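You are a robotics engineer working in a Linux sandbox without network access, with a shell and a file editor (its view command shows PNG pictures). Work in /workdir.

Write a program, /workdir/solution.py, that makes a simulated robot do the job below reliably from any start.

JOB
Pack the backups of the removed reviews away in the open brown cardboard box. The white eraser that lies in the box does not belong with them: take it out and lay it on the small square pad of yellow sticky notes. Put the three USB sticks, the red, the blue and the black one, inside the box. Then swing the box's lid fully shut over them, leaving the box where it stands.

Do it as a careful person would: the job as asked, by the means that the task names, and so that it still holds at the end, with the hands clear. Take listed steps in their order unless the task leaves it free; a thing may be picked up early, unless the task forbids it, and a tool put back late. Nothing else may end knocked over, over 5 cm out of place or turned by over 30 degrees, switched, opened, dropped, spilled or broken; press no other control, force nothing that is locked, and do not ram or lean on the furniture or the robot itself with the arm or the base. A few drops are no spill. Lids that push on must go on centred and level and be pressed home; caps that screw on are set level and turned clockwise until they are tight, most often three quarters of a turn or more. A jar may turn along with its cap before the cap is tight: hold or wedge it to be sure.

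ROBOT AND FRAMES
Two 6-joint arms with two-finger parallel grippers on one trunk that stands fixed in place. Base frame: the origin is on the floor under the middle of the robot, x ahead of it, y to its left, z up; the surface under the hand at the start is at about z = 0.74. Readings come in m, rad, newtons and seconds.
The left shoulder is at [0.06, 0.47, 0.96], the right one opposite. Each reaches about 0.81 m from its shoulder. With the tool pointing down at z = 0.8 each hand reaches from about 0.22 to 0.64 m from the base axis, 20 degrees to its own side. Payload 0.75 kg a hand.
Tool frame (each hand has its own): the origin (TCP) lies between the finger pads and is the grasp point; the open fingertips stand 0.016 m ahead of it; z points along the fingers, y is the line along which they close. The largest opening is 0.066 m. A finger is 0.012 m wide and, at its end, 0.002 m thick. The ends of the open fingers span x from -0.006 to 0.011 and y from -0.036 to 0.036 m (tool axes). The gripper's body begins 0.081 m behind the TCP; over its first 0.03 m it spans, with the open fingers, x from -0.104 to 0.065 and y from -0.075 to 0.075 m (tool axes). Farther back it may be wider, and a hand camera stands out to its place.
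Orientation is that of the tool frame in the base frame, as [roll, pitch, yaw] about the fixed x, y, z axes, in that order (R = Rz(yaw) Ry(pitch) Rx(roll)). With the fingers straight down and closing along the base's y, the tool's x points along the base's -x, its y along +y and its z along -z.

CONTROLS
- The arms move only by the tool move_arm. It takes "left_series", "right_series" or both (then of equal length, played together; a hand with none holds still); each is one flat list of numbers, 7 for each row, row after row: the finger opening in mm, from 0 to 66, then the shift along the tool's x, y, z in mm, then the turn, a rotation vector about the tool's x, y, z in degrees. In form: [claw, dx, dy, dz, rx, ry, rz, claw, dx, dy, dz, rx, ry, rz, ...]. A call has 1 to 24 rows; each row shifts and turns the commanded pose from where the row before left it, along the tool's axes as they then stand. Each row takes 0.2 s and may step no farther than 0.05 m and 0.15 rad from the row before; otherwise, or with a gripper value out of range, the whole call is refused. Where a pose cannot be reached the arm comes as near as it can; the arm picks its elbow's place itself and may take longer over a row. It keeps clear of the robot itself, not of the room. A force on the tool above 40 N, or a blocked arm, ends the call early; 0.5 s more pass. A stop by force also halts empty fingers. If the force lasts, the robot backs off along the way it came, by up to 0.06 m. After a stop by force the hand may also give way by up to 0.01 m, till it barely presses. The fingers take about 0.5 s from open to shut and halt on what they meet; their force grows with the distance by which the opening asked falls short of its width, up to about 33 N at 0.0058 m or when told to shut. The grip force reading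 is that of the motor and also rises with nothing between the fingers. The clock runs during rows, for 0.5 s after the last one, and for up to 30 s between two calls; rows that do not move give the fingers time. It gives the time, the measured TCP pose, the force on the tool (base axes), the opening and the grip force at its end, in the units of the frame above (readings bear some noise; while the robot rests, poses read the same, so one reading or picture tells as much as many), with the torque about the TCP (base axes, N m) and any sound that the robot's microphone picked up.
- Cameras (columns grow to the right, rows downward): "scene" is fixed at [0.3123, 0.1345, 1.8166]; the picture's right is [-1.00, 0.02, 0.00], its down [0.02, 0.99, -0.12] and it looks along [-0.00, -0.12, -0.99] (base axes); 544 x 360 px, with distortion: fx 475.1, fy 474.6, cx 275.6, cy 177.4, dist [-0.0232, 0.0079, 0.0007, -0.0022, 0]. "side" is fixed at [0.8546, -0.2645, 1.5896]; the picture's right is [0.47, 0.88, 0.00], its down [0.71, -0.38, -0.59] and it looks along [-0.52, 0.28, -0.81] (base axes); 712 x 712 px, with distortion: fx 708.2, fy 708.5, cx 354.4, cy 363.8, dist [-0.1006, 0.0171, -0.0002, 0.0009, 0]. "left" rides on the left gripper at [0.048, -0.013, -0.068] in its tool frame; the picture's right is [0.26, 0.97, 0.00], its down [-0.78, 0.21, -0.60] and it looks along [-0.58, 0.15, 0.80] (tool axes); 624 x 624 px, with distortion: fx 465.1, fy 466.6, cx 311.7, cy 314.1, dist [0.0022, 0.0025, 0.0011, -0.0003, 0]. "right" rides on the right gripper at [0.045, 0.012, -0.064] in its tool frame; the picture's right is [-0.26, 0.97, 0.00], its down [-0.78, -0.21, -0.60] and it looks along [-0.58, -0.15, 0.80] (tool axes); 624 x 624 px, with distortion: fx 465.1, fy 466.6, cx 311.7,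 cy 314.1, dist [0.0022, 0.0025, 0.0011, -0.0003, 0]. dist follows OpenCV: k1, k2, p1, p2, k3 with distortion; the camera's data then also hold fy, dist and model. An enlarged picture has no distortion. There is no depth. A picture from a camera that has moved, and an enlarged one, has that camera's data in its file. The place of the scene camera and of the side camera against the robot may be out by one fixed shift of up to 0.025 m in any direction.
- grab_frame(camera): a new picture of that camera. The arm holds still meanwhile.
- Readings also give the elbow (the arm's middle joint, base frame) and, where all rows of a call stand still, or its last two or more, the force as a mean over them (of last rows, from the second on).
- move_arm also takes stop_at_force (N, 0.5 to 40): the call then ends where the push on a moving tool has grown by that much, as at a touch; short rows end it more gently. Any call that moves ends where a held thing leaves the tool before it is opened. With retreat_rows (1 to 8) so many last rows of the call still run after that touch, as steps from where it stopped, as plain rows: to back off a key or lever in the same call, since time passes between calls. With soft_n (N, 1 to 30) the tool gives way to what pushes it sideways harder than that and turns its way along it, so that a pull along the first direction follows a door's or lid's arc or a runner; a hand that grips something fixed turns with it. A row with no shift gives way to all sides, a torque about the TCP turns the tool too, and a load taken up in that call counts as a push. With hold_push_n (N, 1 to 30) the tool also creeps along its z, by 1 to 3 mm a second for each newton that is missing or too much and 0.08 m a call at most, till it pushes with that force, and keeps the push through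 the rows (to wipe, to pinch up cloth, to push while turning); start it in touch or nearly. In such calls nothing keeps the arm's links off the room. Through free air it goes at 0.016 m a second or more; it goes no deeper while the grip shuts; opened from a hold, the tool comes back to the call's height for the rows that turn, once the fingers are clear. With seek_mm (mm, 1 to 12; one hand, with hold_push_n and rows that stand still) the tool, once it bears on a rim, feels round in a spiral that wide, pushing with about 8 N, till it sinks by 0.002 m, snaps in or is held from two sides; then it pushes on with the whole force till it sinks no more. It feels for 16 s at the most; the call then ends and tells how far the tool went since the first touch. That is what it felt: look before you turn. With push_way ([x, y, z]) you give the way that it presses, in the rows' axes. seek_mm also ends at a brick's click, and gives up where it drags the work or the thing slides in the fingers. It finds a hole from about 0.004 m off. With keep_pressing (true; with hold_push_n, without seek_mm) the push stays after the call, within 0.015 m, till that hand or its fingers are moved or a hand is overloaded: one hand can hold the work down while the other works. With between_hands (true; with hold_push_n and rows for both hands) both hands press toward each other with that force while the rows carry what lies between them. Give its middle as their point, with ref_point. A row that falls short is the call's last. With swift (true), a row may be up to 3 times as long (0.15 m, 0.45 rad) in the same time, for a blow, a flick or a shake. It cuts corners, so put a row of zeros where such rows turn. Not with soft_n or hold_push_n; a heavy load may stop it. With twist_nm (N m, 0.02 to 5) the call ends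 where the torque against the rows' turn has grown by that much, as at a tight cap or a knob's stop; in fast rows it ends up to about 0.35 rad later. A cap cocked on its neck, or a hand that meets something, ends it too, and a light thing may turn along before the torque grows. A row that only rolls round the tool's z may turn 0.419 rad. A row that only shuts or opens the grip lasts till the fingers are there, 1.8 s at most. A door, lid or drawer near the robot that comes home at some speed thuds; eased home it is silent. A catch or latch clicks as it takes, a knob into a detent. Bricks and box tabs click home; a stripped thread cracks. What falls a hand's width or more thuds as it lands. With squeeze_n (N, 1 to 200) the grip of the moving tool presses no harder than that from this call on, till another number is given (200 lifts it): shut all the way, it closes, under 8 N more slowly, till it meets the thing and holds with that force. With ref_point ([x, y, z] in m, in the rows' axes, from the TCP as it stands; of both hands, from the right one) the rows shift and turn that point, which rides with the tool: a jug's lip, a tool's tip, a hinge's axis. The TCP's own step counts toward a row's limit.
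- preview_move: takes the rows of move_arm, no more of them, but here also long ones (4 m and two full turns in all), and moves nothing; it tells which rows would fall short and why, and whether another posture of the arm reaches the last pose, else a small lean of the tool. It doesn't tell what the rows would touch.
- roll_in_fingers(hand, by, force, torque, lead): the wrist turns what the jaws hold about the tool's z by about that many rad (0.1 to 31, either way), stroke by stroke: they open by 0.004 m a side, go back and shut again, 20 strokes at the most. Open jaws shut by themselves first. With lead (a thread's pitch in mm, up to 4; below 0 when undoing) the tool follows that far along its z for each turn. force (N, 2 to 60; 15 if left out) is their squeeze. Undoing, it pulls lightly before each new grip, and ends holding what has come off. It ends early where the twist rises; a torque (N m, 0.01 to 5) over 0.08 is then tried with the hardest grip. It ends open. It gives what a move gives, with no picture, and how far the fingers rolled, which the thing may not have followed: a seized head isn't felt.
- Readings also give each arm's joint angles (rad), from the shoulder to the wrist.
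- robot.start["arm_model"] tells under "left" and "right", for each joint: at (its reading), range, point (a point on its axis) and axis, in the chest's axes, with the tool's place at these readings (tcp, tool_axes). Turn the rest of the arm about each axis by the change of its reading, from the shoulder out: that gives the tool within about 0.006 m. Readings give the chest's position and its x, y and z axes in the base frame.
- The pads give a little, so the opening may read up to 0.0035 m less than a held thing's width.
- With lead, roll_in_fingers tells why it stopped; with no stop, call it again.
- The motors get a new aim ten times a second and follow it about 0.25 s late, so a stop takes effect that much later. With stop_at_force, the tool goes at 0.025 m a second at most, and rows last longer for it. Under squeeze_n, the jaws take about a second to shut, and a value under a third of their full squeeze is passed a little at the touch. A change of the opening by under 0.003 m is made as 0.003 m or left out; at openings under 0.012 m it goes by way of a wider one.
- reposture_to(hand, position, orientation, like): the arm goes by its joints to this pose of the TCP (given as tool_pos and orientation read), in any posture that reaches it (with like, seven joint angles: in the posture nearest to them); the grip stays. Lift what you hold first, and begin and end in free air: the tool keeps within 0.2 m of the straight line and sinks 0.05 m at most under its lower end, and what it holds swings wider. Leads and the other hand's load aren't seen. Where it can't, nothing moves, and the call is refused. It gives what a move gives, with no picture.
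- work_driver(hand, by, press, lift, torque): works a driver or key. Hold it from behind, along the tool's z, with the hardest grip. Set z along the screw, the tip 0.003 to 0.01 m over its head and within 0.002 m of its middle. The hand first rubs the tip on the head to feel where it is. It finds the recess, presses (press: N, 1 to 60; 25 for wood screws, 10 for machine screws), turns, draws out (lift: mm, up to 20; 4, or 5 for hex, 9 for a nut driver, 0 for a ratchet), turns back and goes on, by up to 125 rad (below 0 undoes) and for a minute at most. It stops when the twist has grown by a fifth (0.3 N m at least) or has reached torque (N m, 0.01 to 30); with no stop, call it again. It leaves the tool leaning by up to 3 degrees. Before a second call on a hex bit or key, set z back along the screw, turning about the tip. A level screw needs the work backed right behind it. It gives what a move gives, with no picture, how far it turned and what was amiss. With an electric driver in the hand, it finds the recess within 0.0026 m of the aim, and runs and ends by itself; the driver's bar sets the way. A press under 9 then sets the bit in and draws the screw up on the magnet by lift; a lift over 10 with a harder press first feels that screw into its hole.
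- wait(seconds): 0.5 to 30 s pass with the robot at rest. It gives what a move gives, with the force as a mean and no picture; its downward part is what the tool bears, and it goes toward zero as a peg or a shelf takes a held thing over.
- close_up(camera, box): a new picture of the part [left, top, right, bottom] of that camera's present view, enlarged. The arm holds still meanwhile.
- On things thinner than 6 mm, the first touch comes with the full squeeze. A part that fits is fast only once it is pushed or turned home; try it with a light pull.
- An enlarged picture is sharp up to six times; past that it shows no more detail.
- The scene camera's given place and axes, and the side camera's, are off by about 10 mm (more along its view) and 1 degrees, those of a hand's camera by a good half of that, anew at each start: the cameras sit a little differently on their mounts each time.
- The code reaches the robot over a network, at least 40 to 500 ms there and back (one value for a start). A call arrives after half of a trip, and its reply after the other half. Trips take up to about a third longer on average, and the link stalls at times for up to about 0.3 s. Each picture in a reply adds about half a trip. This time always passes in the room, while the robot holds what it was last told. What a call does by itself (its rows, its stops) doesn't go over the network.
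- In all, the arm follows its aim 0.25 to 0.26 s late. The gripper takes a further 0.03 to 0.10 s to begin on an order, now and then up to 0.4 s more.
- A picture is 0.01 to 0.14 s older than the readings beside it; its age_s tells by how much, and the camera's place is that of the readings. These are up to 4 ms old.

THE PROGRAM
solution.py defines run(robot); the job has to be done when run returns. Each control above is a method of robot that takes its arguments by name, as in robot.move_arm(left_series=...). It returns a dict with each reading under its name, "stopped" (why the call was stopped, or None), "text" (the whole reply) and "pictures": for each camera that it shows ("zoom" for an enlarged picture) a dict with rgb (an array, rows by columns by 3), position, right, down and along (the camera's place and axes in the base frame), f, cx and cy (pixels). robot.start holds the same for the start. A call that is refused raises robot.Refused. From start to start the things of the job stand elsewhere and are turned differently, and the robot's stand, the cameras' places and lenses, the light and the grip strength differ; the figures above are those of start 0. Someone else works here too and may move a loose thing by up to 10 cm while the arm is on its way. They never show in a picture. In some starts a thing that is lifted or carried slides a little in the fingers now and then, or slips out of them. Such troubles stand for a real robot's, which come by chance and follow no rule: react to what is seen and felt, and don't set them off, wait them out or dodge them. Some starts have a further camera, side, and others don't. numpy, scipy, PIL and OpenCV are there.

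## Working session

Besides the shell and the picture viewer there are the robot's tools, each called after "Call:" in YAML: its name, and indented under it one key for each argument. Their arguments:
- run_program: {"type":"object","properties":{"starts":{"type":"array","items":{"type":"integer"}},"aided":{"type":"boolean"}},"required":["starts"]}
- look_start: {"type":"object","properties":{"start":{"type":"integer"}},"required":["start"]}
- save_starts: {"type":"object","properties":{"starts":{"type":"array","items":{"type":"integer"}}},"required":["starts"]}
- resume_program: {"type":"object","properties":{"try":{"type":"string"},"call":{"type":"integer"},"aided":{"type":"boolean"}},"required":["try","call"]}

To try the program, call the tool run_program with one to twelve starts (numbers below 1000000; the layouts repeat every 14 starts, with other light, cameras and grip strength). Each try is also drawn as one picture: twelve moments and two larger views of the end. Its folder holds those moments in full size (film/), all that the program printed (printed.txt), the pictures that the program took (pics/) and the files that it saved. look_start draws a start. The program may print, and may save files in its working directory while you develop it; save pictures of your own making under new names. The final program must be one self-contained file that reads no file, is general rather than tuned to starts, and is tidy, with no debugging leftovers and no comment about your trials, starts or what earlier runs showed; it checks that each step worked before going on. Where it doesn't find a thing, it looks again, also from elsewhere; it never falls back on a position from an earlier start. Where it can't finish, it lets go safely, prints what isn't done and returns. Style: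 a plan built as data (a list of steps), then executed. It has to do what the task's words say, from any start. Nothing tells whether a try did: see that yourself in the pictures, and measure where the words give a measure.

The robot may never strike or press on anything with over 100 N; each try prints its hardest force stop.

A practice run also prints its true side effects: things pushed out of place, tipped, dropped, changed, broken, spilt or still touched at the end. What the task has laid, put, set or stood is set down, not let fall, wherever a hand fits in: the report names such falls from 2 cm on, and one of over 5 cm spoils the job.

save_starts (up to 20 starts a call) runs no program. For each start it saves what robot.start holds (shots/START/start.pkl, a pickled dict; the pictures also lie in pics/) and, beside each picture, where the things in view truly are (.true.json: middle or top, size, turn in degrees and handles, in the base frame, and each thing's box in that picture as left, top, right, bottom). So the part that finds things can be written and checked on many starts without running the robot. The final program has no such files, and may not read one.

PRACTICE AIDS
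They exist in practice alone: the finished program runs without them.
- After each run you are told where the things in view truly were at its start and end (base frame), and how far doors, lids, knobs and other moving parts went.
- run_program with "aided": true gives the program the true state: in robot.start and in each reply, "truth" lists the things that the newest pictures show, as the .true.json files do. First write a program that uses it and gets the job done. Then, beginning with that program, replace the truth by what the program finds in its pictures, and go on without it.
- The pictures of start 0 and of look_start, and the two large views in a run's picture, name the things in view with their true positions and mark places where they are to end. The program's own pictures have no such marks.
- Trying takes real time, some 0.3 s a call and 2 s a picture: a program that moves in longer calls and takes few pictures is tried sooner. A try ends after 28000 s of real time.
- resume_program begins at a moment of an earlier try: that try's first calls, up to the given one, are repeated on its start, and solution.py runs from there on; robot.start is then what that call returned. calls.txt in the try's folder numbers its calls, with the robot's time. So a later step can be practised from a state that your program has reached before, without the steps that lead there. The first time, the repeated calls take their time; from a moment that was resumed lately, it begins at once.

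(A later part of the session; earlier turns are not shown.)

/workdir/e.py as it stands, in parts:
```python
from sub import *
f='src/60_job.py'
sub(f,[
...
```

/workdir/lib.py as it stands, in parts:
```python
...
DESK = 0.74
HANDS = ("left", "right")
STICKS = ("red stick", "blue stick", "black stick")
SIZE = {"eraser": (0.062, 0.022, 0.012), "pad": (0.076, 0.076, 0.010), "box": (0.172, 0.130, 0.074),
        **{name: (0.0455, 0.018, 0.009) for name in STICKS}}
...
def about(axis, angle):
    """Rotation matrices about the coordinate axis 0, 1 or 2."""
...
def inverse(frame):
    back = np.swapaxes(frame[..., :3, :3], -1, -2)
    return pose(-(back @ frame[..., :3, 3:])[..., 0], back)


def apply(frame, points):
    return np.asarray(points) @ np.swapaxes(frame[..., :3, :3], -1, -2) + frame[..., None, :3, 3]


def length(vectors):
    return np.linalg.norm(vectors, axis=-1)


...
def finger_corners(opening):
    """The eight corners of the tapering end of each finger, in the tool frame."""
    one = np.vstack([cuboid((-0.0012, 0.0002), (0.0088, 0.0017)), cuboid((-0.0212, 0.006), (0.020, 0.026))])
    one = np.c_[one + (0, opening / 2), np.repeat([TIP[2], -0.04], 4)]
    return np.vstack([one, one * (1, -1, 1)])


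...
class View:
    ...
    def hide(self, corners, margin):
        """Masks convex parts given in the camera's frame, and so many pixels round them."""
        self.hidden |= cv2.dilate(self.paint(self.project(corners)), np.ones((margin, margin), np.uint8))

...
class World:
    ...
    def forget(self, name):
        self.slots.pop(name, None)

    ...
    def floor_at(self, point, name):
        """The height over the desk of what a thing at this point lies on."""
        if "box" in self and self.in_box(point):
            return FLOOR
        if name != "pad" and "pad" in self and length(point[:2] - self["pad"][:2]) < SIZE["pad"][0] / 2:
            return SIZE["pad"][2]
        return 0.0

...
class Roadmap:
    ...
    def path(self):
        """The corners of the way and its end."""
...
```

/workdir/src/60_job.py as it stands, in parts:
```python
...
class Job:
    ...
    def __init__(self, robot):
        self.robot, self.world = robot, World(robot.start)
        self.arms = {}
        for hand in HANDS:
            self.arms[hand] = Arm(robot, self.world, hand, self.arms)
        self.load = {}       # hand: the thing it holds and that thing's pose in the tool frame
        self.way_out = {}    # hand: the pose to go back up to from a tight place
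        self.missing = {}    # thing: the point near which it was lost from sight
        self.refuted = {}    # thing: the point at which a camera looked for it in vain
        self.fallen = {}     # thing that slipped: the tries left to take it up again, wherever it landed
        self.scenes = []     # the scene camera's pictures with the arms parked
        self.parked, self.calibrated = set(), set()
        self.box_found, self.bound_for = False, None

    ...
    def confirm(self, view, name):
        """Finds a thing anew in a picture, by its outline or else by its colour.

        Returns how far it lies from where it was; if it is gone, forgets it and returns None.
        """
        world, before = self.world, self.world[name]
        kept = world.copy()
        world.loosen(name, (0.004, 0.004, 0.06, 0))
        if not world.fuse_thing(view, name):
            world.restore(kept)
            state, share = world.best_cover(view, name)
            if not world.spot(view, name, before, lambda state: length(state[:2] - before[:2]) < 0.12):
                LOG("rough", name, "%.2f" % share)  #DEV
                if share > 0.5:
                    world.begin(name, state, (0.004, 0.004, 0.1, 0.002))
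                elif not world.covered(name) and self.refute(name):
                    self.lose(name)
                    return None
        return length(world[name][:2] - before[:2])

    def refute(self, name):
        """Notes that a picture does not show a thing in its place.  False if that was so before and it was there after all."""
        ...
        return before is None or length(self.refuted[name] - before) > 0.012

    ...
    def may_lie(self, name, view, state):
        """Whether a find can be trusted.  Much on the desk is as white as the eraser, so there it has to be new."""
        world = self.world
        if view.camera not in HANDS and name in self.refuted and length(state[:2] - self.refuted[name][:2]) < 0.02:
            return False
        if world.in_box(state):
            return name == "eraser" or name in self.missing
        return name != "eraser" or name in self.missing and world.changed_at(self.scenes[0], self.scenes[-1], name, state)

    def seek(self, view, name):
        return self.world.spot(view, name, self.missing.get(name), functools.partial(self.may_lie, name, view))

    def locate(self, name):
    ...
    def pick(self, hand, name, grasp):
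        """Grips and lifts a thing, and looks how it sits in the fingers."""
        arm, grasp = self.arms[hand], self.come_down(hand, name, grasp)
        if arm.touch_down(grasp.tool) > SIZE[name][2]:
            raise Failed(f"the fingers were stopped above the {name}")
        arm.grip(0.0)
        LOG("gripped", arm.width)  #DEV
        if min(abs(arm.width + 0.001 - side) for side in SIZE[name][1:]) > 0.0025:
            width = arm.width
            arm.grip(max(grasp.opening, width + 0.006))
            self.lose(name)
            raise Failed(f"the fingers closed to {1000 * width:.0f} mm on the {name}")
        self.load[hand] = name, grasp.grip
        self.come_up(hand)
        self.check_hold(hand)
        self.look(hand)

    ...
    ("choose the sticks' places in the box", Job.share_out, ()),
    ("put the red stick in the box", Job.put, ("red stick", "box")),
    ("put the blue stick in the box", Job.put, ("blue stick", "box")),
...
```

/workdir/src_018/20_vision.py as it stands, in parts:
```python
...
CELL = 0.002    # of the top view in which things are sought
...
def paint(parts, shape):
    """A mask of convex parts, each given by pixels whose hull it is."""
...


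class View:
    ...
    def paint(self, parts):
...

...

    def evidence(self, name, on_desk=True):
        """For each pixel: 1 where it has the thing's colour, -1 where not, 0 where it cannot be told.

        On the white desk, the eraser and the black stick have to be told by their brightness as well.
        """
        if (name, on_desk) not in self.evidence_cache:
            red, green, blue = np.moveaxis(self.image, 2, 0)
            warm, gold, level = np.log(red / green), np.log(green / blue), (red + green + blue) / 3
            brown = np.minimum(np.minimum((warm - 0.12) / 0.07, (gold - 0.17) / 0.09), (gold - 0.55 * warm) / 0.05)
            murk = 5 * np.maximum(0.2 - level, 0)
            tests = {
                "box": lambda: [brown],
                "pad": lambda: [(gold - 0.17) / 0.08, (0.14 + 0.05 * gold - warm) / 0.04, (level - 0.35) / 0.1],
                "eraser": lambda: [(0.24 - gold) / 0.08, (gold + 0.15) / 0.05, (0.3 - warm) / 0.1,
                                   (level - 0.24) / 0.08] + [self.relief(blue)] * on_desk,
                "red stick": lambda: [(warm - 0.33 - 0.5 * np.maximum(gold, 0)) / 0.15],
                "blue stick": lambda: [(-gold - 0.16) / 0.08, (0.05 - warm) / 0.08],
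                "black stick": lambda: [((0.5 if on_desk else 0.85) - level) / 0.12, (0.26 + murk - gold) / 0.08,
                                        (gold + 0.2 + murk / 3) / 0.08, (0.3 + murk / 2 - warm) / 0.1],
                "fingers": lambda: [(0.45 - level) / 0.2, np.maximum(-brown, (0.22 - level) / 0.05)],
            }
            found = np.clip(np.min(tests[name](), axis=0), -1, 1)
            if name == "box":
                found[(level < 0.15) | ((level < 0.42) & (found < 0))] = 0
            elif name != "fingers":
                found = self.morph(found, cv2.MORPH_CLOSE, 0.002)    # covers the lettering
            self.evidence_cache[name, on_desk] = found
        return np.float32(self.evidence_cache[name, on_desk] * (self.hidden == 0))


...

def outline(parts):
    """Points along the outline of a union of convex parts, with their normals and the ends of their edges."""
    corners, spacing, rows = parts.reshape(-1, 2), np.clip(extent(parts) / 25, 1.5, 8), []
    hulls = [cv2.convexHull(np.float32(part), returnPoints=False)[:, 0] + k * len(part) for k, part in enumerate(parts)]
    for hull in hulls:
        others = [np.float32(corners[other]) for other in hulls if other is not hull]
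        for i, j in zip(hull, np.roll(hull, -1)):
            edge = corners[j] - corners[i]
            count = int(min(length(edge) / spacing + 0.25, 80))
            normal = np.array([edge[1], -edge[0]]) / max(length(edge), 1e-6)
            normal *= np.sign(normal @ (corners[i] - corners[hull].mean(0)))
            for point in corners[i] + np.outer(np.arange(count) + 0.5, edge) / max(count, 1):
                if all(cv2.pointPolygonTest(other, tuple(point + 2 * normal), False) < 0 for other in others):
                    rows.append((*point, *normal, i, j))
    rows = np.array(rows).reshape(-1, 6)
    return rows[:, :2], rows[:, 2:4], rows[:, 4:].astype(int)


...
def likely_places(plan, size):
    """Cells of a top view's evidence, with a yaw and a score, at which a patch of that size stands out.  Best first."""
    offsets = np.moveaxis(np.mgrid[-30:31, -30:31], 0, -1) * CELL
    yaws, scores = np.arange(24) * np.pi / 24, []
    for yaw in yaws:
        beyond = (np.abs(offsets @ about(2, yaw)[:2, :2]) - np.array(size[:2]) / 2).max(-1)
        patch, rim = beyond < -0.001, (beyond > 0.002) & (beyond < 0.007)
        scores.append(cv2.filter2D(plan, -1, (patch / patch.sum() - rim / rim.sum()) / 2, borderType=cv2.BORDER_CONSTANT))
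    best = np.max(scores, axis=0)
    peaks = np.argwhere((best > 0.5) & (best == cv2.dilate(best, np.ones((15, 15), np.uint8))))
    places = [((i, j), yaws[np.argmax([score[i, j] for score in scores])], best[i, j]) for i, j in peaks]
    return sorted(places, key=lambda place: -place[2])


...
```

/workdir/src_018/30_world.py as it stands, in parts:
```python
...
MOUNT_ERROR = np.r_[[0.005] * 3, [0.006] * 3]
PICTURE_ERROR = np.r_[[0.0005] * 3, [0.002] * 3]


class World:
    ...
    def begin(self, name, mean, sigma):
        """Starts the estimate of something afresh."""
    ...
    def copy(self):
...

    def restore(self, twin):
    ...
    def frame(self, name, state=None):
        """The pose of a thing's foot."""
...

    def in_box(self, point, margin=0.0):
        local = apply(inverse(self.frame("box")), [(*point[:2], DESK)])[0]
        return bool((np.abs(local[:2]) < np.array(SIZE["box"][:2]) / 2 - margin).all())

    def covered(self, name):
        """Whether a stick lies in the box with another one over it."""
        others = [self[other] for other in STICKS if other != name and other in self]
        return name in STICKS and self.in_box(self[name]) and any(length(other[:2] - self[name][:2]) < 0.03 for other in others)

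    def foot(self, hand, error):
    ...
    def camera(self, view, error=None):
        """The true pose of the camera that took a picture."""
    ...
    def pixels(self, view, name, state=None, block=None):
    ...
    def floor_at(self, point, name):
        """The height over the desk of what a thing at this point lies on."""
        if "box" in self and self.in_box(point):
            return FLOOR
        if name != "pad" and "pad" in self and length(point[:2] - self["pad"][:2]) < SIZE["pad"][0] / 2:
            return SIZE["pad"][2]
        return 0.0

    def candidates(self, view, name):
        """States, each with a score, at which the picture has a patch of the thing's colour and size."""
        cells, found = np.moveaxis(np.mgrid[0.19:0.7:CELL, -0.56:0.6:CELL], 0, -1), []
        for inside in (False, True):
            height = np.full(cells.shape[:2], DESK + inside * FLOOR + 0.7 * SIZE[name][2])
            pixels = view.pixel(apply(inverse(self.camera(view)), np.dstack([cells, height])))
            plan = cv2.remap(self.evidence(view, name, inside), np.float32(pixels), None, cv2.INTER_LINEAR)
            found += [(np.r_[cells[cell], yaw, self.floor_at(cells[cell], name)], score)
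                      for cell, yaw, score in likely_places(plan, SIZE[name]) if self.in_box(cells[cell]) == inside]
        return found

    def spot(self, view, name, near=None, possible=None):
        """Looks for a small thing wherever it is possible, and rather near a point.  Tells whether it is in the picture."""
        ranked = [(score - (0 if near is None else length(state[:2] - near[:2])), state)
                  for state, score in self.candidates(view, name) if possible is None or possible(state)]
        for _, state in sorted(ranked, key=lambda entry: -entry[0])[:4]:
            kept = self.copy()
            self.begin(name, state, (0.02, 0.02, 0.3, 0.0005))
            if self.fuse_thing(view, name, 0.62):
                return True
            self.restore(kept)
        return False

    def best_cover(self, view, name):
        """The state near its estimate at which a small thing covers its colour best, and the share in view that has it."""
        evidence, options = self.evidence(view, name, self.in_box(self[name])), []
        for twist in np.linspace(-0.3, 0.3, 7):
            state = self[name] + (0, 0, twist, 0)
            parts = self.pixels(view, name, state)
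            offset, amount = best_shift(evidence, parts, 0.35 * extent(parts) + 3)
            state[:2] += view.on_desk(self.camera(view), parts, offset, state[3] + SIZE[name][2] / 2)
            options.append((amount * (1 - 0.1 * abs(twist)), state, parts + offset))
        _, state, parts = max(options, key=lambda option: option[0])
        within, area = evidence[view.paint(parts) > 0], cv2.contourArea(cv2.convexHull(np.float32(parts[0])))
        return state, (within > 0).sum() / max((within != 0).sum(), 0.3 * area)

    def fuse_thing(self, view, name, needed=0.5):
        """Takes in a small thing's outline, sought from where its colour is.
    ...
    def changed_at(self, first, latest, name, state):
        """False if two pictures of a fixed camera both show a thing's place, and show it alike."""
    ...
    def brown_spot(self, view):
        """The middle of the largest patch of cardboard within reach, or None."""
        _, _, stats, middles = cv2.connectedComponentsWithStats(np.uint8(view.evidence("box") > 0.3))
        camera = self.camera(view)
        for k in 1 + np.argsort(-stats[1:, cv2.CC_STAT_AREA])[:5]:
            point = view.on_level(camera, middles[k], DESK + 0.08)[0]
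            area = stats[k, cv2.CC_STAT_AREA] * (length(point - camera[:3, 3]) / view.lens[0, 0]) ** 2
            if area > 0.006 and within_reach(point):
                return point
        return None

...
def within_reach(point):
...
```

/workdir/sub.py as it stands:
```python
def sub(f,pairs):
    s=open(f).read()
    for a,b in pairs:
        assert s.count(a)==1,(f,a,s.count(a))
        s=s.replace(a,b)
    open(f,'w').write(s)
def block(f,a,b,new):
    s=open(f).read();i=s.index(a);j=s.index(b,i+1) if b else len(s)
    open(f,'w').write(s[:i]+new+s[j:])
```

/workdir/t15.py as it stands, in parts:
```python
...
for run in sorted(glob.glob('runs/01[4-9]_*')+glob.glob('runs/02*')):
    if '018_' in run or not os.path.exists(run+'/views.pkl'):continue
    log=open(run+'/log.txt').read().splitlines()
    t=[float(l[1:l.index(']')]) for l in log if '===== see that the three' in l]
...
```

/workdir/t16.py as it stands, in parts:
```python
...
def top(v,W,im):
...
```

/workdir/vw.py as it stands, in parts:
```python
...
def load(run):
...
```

View /workdir/v/a.png

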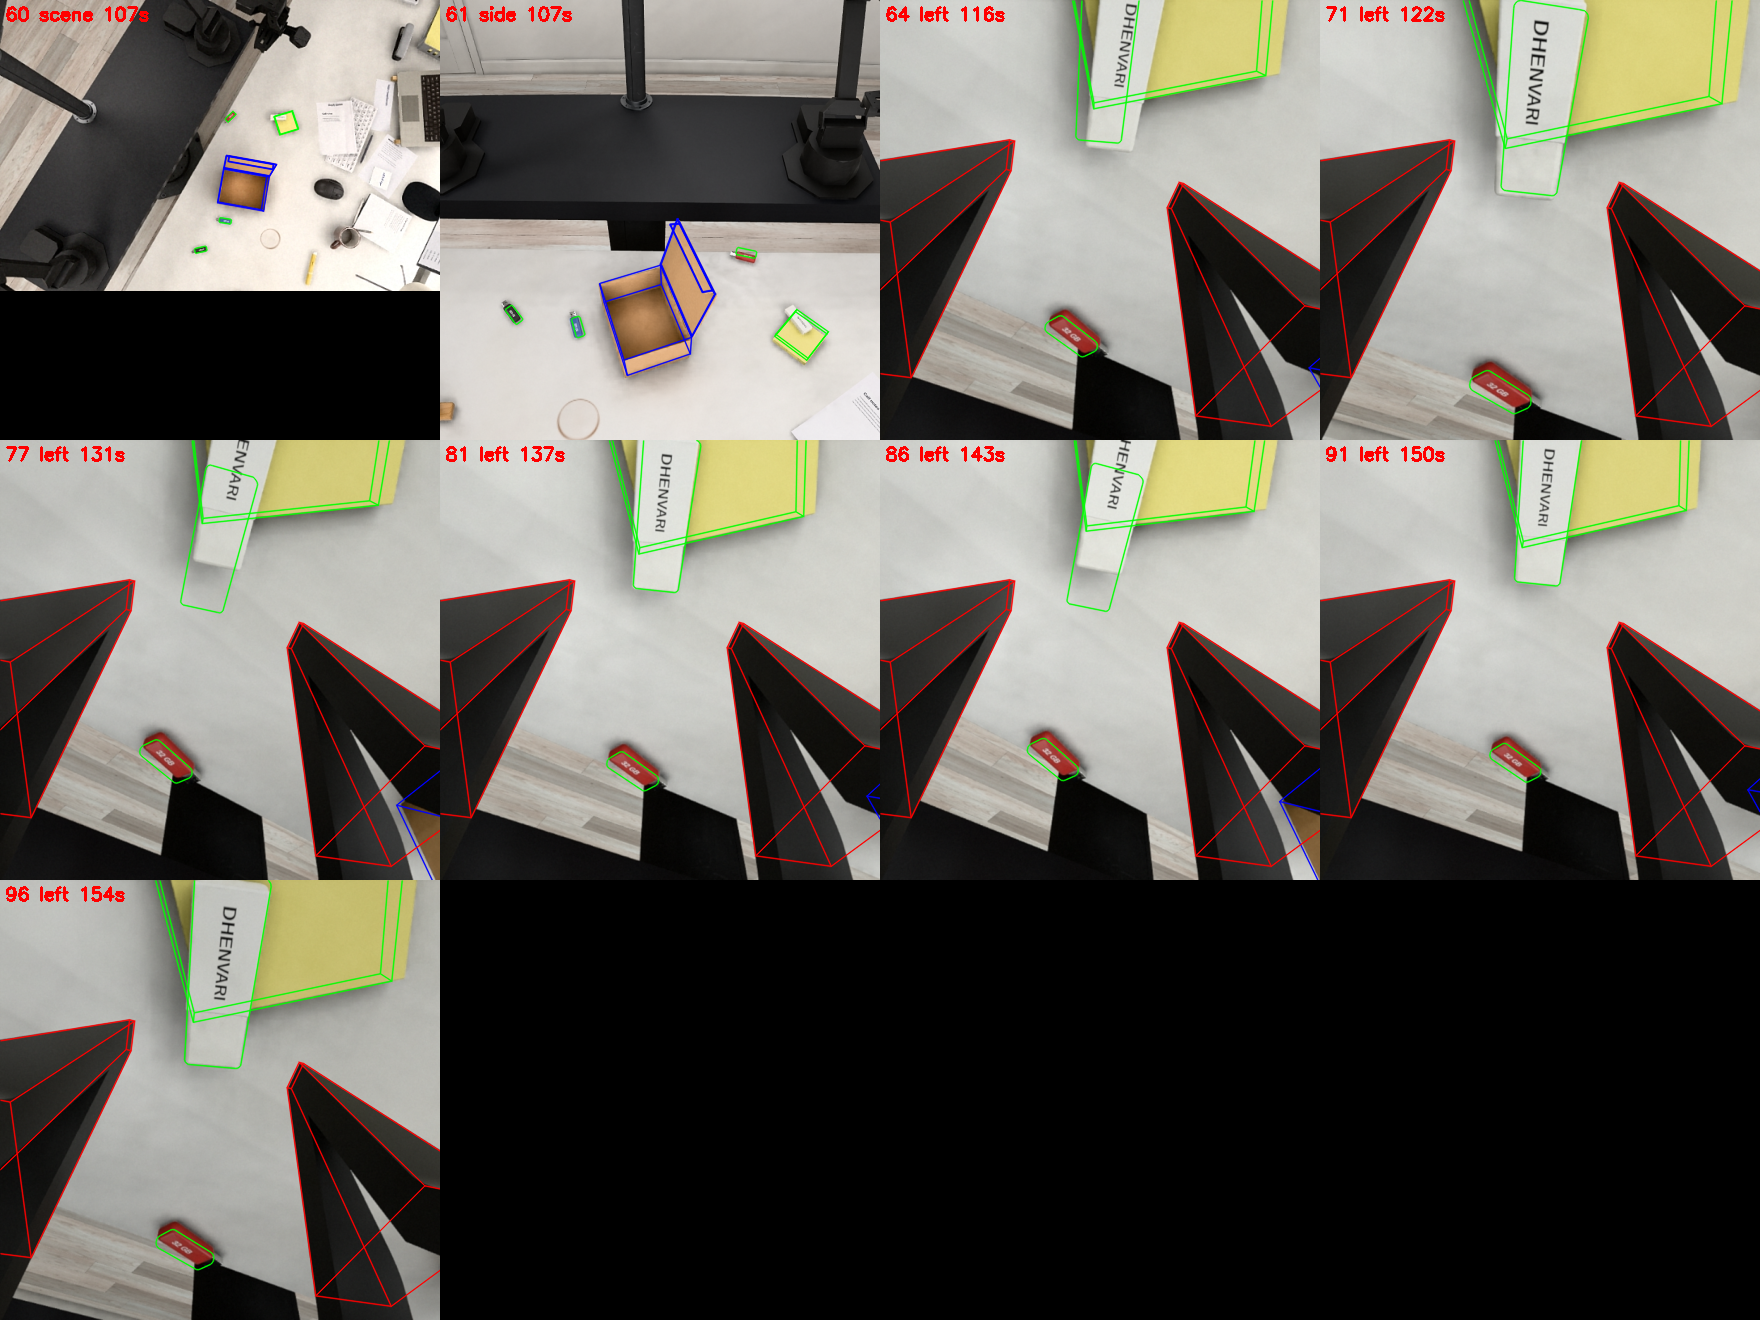

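```bash
cd /workdir && python3 - <<'E'
from sub import sub
sub('src/20_vision.py',[
('''    def evidence(self, name, on_desk=True):
        """For each pixel: 1 where it has the thing's colour, -1 where not, 0 where it cannot be told.

        On the white desk, the eraser and the black stick have to be told by their brightness as well.
        """
''','''    def below_cardboard(self, image):
        """How far an image's values lie below those of the cardboard round them."""
        brown, window = np.float32(self.evidence("box") > 0.5), (3 + 2 * int(self.scale * 0.02),) * 2
        weight = cv2.blur(brown, window)
        return (cv2.blur(image * brown, window) - image * weight) / (weight + 1e-3)

    def evidence(self, name, on_desk=True):
        """For each pixel: 1 where it has the thing's colour, -1 where not, 0 where it cannot be told.

        On the white desk, the eraser and the black stick have to be told by their brightness as well.
        In the box, the black stick takes on a brown tinge, but stays darker and greyer than the cardboard.
        """
'''),
('''            found = np.clip(np.min(tests[name](), axis=0), -1, 1)
            if name == "box":
''','''            found = np.min(tests[name](), axis=0)
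            if name == "black stick" and not on_desk:
                darker, greyer = self.below_cardboard(np.log(red)), self.below_cardboard(gold)
                tinged = (darker - 0.1) / 0.1, (darker + greyer - 0.6) / 0.2, (gold + 0.25) / 0.08, (0.65 - warm) / 0.1
                found = np.maximum(found, np.min(tinged, axis=0))
            found = np.clip(found, -1, 1)
            if name == "box":
'''),
('''    """Cells of a top view's evidence, with a yaw and a score, at which a patch of that size stands out.  Best first."""
    offsets = np.moveaxis(np.mgrid[-30:31, -30:31], 0, -1) * CELL
    yaws, scores = np.arange(24) * np.pi / 24, []
    for yaw in yaws:
        beyond = (np.abs(offsets @ about(2, yaw)[:2, :2]) - np.array(size[:2]) / 2).max(-1)
''','''    """Cells of a top view's evidence, with a yaw and a score, at which a patch of that size stands out.  Best first."""
    offsets = np.moveaxis(np.mgrid[-30:31, -30:31], 0, -1) * CELL
    yaws, scores = np.arange(24) * np.pi / 24, []
    for yaw in yaws:
        beyond = (np.abs(offsets @ about(2, yaw)[:2, :2]) - np.array(size) / 2).max(-1)
'''),
])
sub('src/30_world.py',[
('''    def in_box(self, point, margin=0.0):
        local = apply(inverse(self.frame("box")), [(*point[:2], DESK)])[0]
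        return bool((np.abs(local[:2]) < np.array(SIZE["box"][:2]) / 2 - margin).all())

    def covered(self, name):
        """Whether a stick lies in the box with another one over it."""
        others = [self[other] for other in STICKS if other != name and other in self]
        return name in STICKS and self.in_box(self[name]) and any(length(other[:2] - self[name][:2]) < 0.03 for other in others)
''','''    def over(self, name, point, margin=0.0):
        """Whether a point lies within a thing's footprint, so far from its edges."""
        local = apply(inverse(self.frame(name)), [(*point[:2], DESK)])[0]
        return bool((np.abs(local[:2]) < np.array(SIZE[name][:2]) / 2 - margin).all())

    def in_box(self, point, margin=0.0):
        return self.over("box", point, margin)

    def concealed(self, view, name):
        """Whether a picture could not show a thing: its place is mostly out of sight, or under another stick."""
        state, parts = self[name], self.pixels(view, name)
        others = [self[other] for other in STICKS if other != name and other in self]
        if name in STICKS and self.in_box(state) and any(length(other[:2] - state[:2]) < 0.03 for other in others):
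            return True
        return np.count_nonzero(self.evidence(view, name, self.in_box(state)) * view.paint(parts)) < 0.3 * area(parts)
'''),
('''        if name != "pad" and "pad" in self and length(point[:2] - self["pad"][:2]) < SIZE["pad"][0] / 2:
''','''        if name != "pad" and "pad" in self and self.over("pad", point):
'''),
('''    def candidates(self, view, name):
        """States, each with a score, at which the picture has a patch of the thing's colour and size."""
''','''    def candidates(self, view, name, width):
        """States, each with a score, at which the picture has a patch of the thing's colour and length and that width."""
'''),
('''likely_places(plan, SIZE[name]) if self''','''likely_places(plan, (SIZE[name][0], width)) if self'''),
('''    def spot(self, view, name, near=None, possible=None):
        """Looks for a small thing wherever it is possible, and rather near a point.  Tells whether it is in the picture."""
        ranked = [(score - (0 if near is None else length(state[:2] - near[:2])), state)
                  for state, score in self.candidates(view, name) if possible is None or possible(state)]
        for _, state in sorted(ranked, key=lambda entry: -entry[0])[:4]:
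            kept = self.copy()
            self.begin(name, state, (0.02, 0.02, 0.3, 0.0005))
            if self.fuse_thing(view, name, 0.62):
                return True
            self.restore(kept)
        return False
''','''    def spot(self, view, name, near, possible, roughly=False):
        """Looks for a small thing wherever it is possible, and rather near a point.  Tells whether it is in the picture.

        Roughly, a clear patch of its colour will do, as when it leans on something or stands on edge.
        """
        def ranked(widths, least):
            found = [(score - (0 if near is None else length(state[:2] - near[:2])), state) for width in widths
                     for state, score in self.candidates(view, name, width) if score > least and possible(state)]
            return [state for _, state in sorted(found, key=lambda entry: -entry[0])]

        for state in ranked(SIZE[name][1:2], 0.5)[:4]:
            kept = self.copy()
            self.begin(name, state, (0.02, 0.02, 0.3, 0.0005))
            if self.fuse_thing(view, name, 0.62):
                return True
            self.restore(kept)
        patches = ranked(SIZE[name][1:], 0.75) if roughly else []
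        if patches:
            self.begin(name, patches[0], ROUGH_PLACE)
        return bool(patches)
'''),
('''        within, area = evidence[view.paint(parts) > 0], cv2.contourArea(cv2.convexHull(np.float32(parts[0])))
        return state, (within > 0).sum() / max((within != 0).sum(), 0.3 * area)
''','''        within = evidence[view.paint(parts) > 0]
        return state, (within > 0).sum() / max((within != 0).sum(), 0.3 * area(parts))
'''),
('''            area = stats[k, cv2.CC_STAT_AREA] * (length(point - camera[:3, 3]) / view.lens[0, 0]) ** 2
            if area > 0.006 and within_reach(point):
''','''            surface = stats[k, cv2.CC_STAT_AREA] * (length(point - camera[:3, 3]) / view.lens[0, 0]) ** 2
            if surface > 0.006 and within_reach(point):
'''),
('''PICTURE_ERROR = np.r_[[0.0005] * 3, [0.002] * 3]
''','''PICTURE_ERROR = np.r_[[0.0005] * 3, [0.002] * 3]
ROUGH_PLACE = (0.004, 0.004, 0.1, 0.002)    # of a thing that was placed by its colour alone
'''),
])
sub('src/20_vision.py',[
('''def outline(parts):
''','''def area(parts):
    return cv2.contourArea(cv2.convexHull(np.float32(parts.reshape(-1, 2))))


def outline(parts):
''')])
sub('src/60_job.py',[
('''        self.parked, self.calibrated = set(), set()
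''','''        self.handled = {"eraser"}    # things that cannot lie on the desk where they did at the start
        self.parked, self.calibrated = set(), set()
'''),
('''            if not world.spot(view, name, before, lambda state: length(state[:2] - before[:2]) < 0.12):
''','''            if not self.seek(view, name, before, 0.12):
'''),
('''                    world.begin(name, state, (0.004, 0.004, 0.1, 0.002))
                elif not world.covered(name) and self.refute(name):
''','''                    world.begin(name, state, ROUGH_PLACE)
                elif not world.concealed(view, name) and self.refute(name):
'''),
('''        """Whether a find can be trusted.  Much on the desk is as white as the eraser, so there it has to be new."""
''','''        """Whether a find can be trusted.  On the desk, that of a thing that has been elsewhere has to be new."""
'''),
('''            return name == "eraser" or name in self.missing
        return name != "eraser" or name in self.missing and world.changed_at(self.scenes[0], self.scenes[-1], name, state)

    def seek(self, view, name):
        return self.world.spot(view, name, self.missing.get(name), functools.partial(self.may_lie, name, view))
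''','''            return name in self.handled or name in self.missing
        return name not in self.handled or len(self.scenes) > 1 and world.changed_at(self.scenes[0], self.scenes[-1], name, state)

    def seek(self, view, name, near=None, radius=np.inf):
        """Looks for a thing in a picture, so near to a point or else round where it was lost."""
        def possible(state):
            return (near is None or length(state[:2] - near[:2]) < radius) and self.may_lie(name, view, state)

        roughly = view.camera in HANDS and name in self.handled
        return self.world.spot(view, name, self.missing.get(name) if near is None else near, possible, roughly)
'''),
('''        self.load[hand] = name, grasp.grip
''','''        self.load[hand] = name, grasp.grip
        self.handled.add(name)
'''),
])
E
grep -n "covered\|\.spot(" src/*.py
```

```text
src/60_job.py:147:        return self.world.spot(view, name, self.missing.get(name) if near is None else near, possible, roughly)
```

```bash
cd /workdir && python3 - <<'E'
from sub import sub
sub('src/60_job.py',[
('''        if world.in_box(state):
            return name in self.handled or name in self.missing
''','''        if world.floor_at(state, name) > 0:
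            return name in self.handled or name in self.missing
''')])
E
python3 build.py lib /dev/null && cat > t19.py <<'E'
from t16 import *
part=int(sys.argv[1]);n=collections.Counter();ims=[]
runs=[r for r in sorted(glob.glob('runs/01[679]_*')) if os.path.exists(r+'/views.pkl')]
for run in runs[part::2]:
    D=load(run);log=open(run+'/log.txt').read().splitlines()
    T={}
    for l in log:
        if '=====' in l:
            for name in STICKS:
                if 'put the '+name in l:T[name]=float(l[1:l.index(']')])
    if len(T)<3:continue
    for i,(v,W,arms,ld,t) in D.items():
        if v.camera not in HANDS or 'box' not in W or ld or t<30 or W['box'][3]<1.5:continue
        v.hide(apply(inverse(W.mount[v.camera]),finger_corners(arms[v.camera][1])),7)
        if np.count_nonzero(W.evidence(v,'red stick',True))<15000:continue
        for name in ('black stick','red stick','eraser'):
            if name=='eraser' and t<T['red stick'] or name!='eraser' and t>T[name]+1:continue
            W2=W.copy();W2.forget(name);n[name]+=1
            if W2.spot(v,name,None,W2.in_box,True):
                n[name,'false']+=1;print(run,i,name,W2[name])
                a=np.uint8(np.clip(top(v,W,v.image)[:,:,::-1],0,1)**0.6*255).copy();e=np.uint8(127+127*top(v,W,W.evidence(v,name,True)))
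                ims.append(np.hstack([a,np.dstack([e]*3)]))
print(n)
if ims:cv2.imwrite('v/f%d.png'%part,np.vstack(ims))
E
(timeout 550 python3 t19.py 0 & timeout 550 python3 t19.py 1; wait)
```

```text
runs/016_start85 183 eraser [0.47   0.02   0.7854 0.004 ]
runs/017_start100 21 black stick [0.4408 0.0646 1.74   0.004 ]
runs/017_start106 25 black stick [0.44   0.04   1.8326 0.004 ]
runs/017_start106 258 eraser [0.458 0.086 0.    0.004]
runs/019_start126 31 black stick [ 0.398  -0.004   1.7017  0.004 ]
runs/019_start126 103 black stick [ 0.365  -0.0204 -0.0039  0.004 ]
runs/019_start126 103 eraser [ 0.374  -0.0211  0.0012  0.004 ]
runs/019_start128 20 black stick [0.4367 0.0576 1.7348 0.004 ]
Counter({'eraser': 122, 'black stick': 116, 'red stick': 44, ('black stick', 'false'): 5, ('eraser', 'false'): 3})
runs/016_start87 24 black stick [0.408  0.102  1.9635 0.004 ]
runs/017_start97 137 black stick [0.394  0.026  0.2618 0.004 ]
Counter({'eraser': 192, 'black stick': 125, 'red stick': 45, ('black stick', 'false'): 2})
```

```bash
cd /workdir && python3 -c "
import cv2,numpy as np
a=np.vstack([cv2.imread('v/f0.png'),cv2.imread('v/f1.png')]);t=[a[k:k+150] for k in range(0,len(a),150)]
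cv2.imwrite('v/a.png',cv2.resize(np.vstack([np.hstack(t[k:k+2]) for k in range(0,10,2)]),None,fx=1.5,fy=1.5))"
```

```text
(no output)
```

View /workdir/v/a.png

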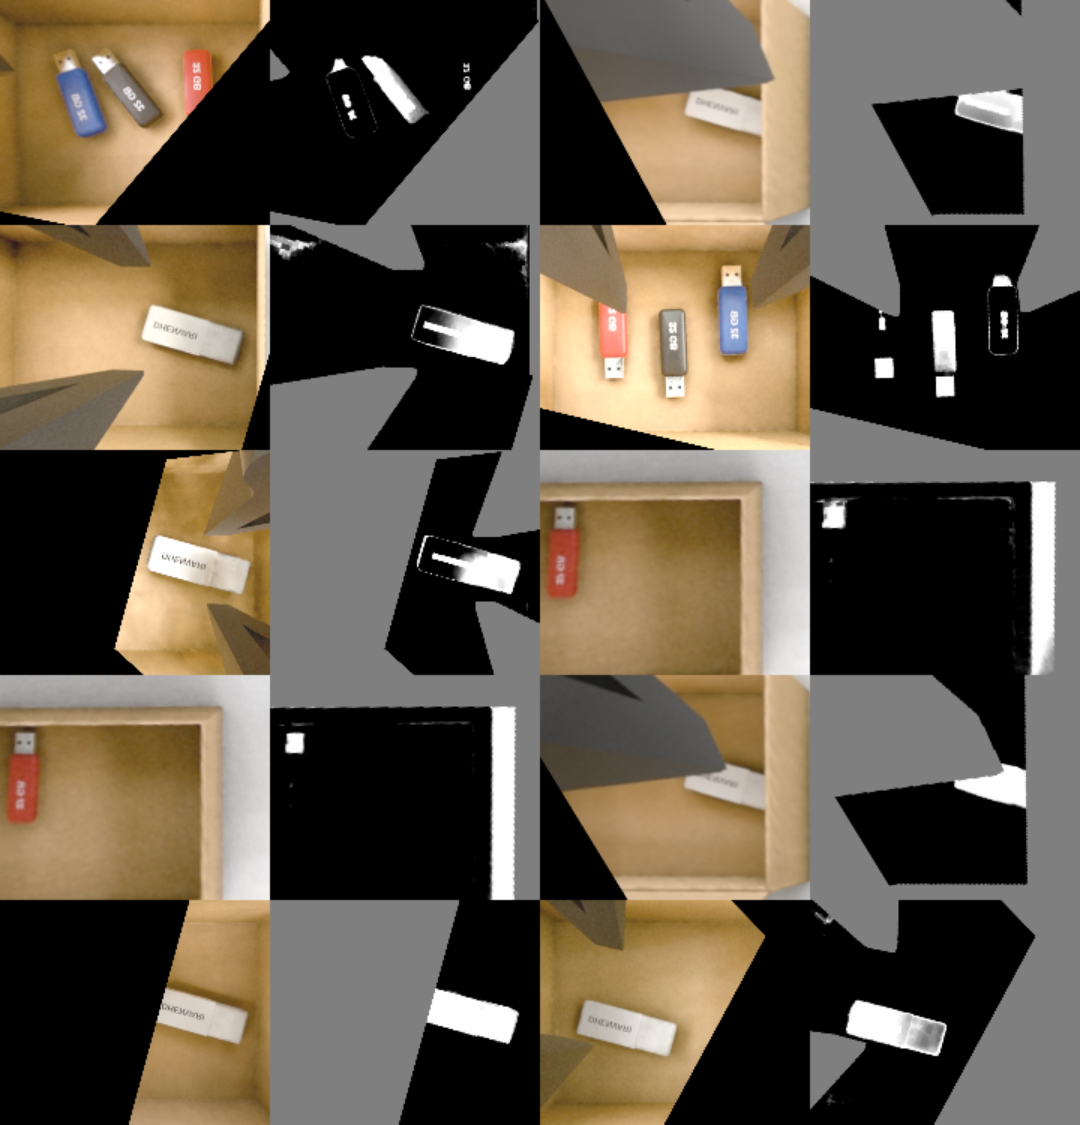

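```bash
cd /workdir && python3 build.py dev src/60_job.py src/x5.py
```

```text
(no output)
```

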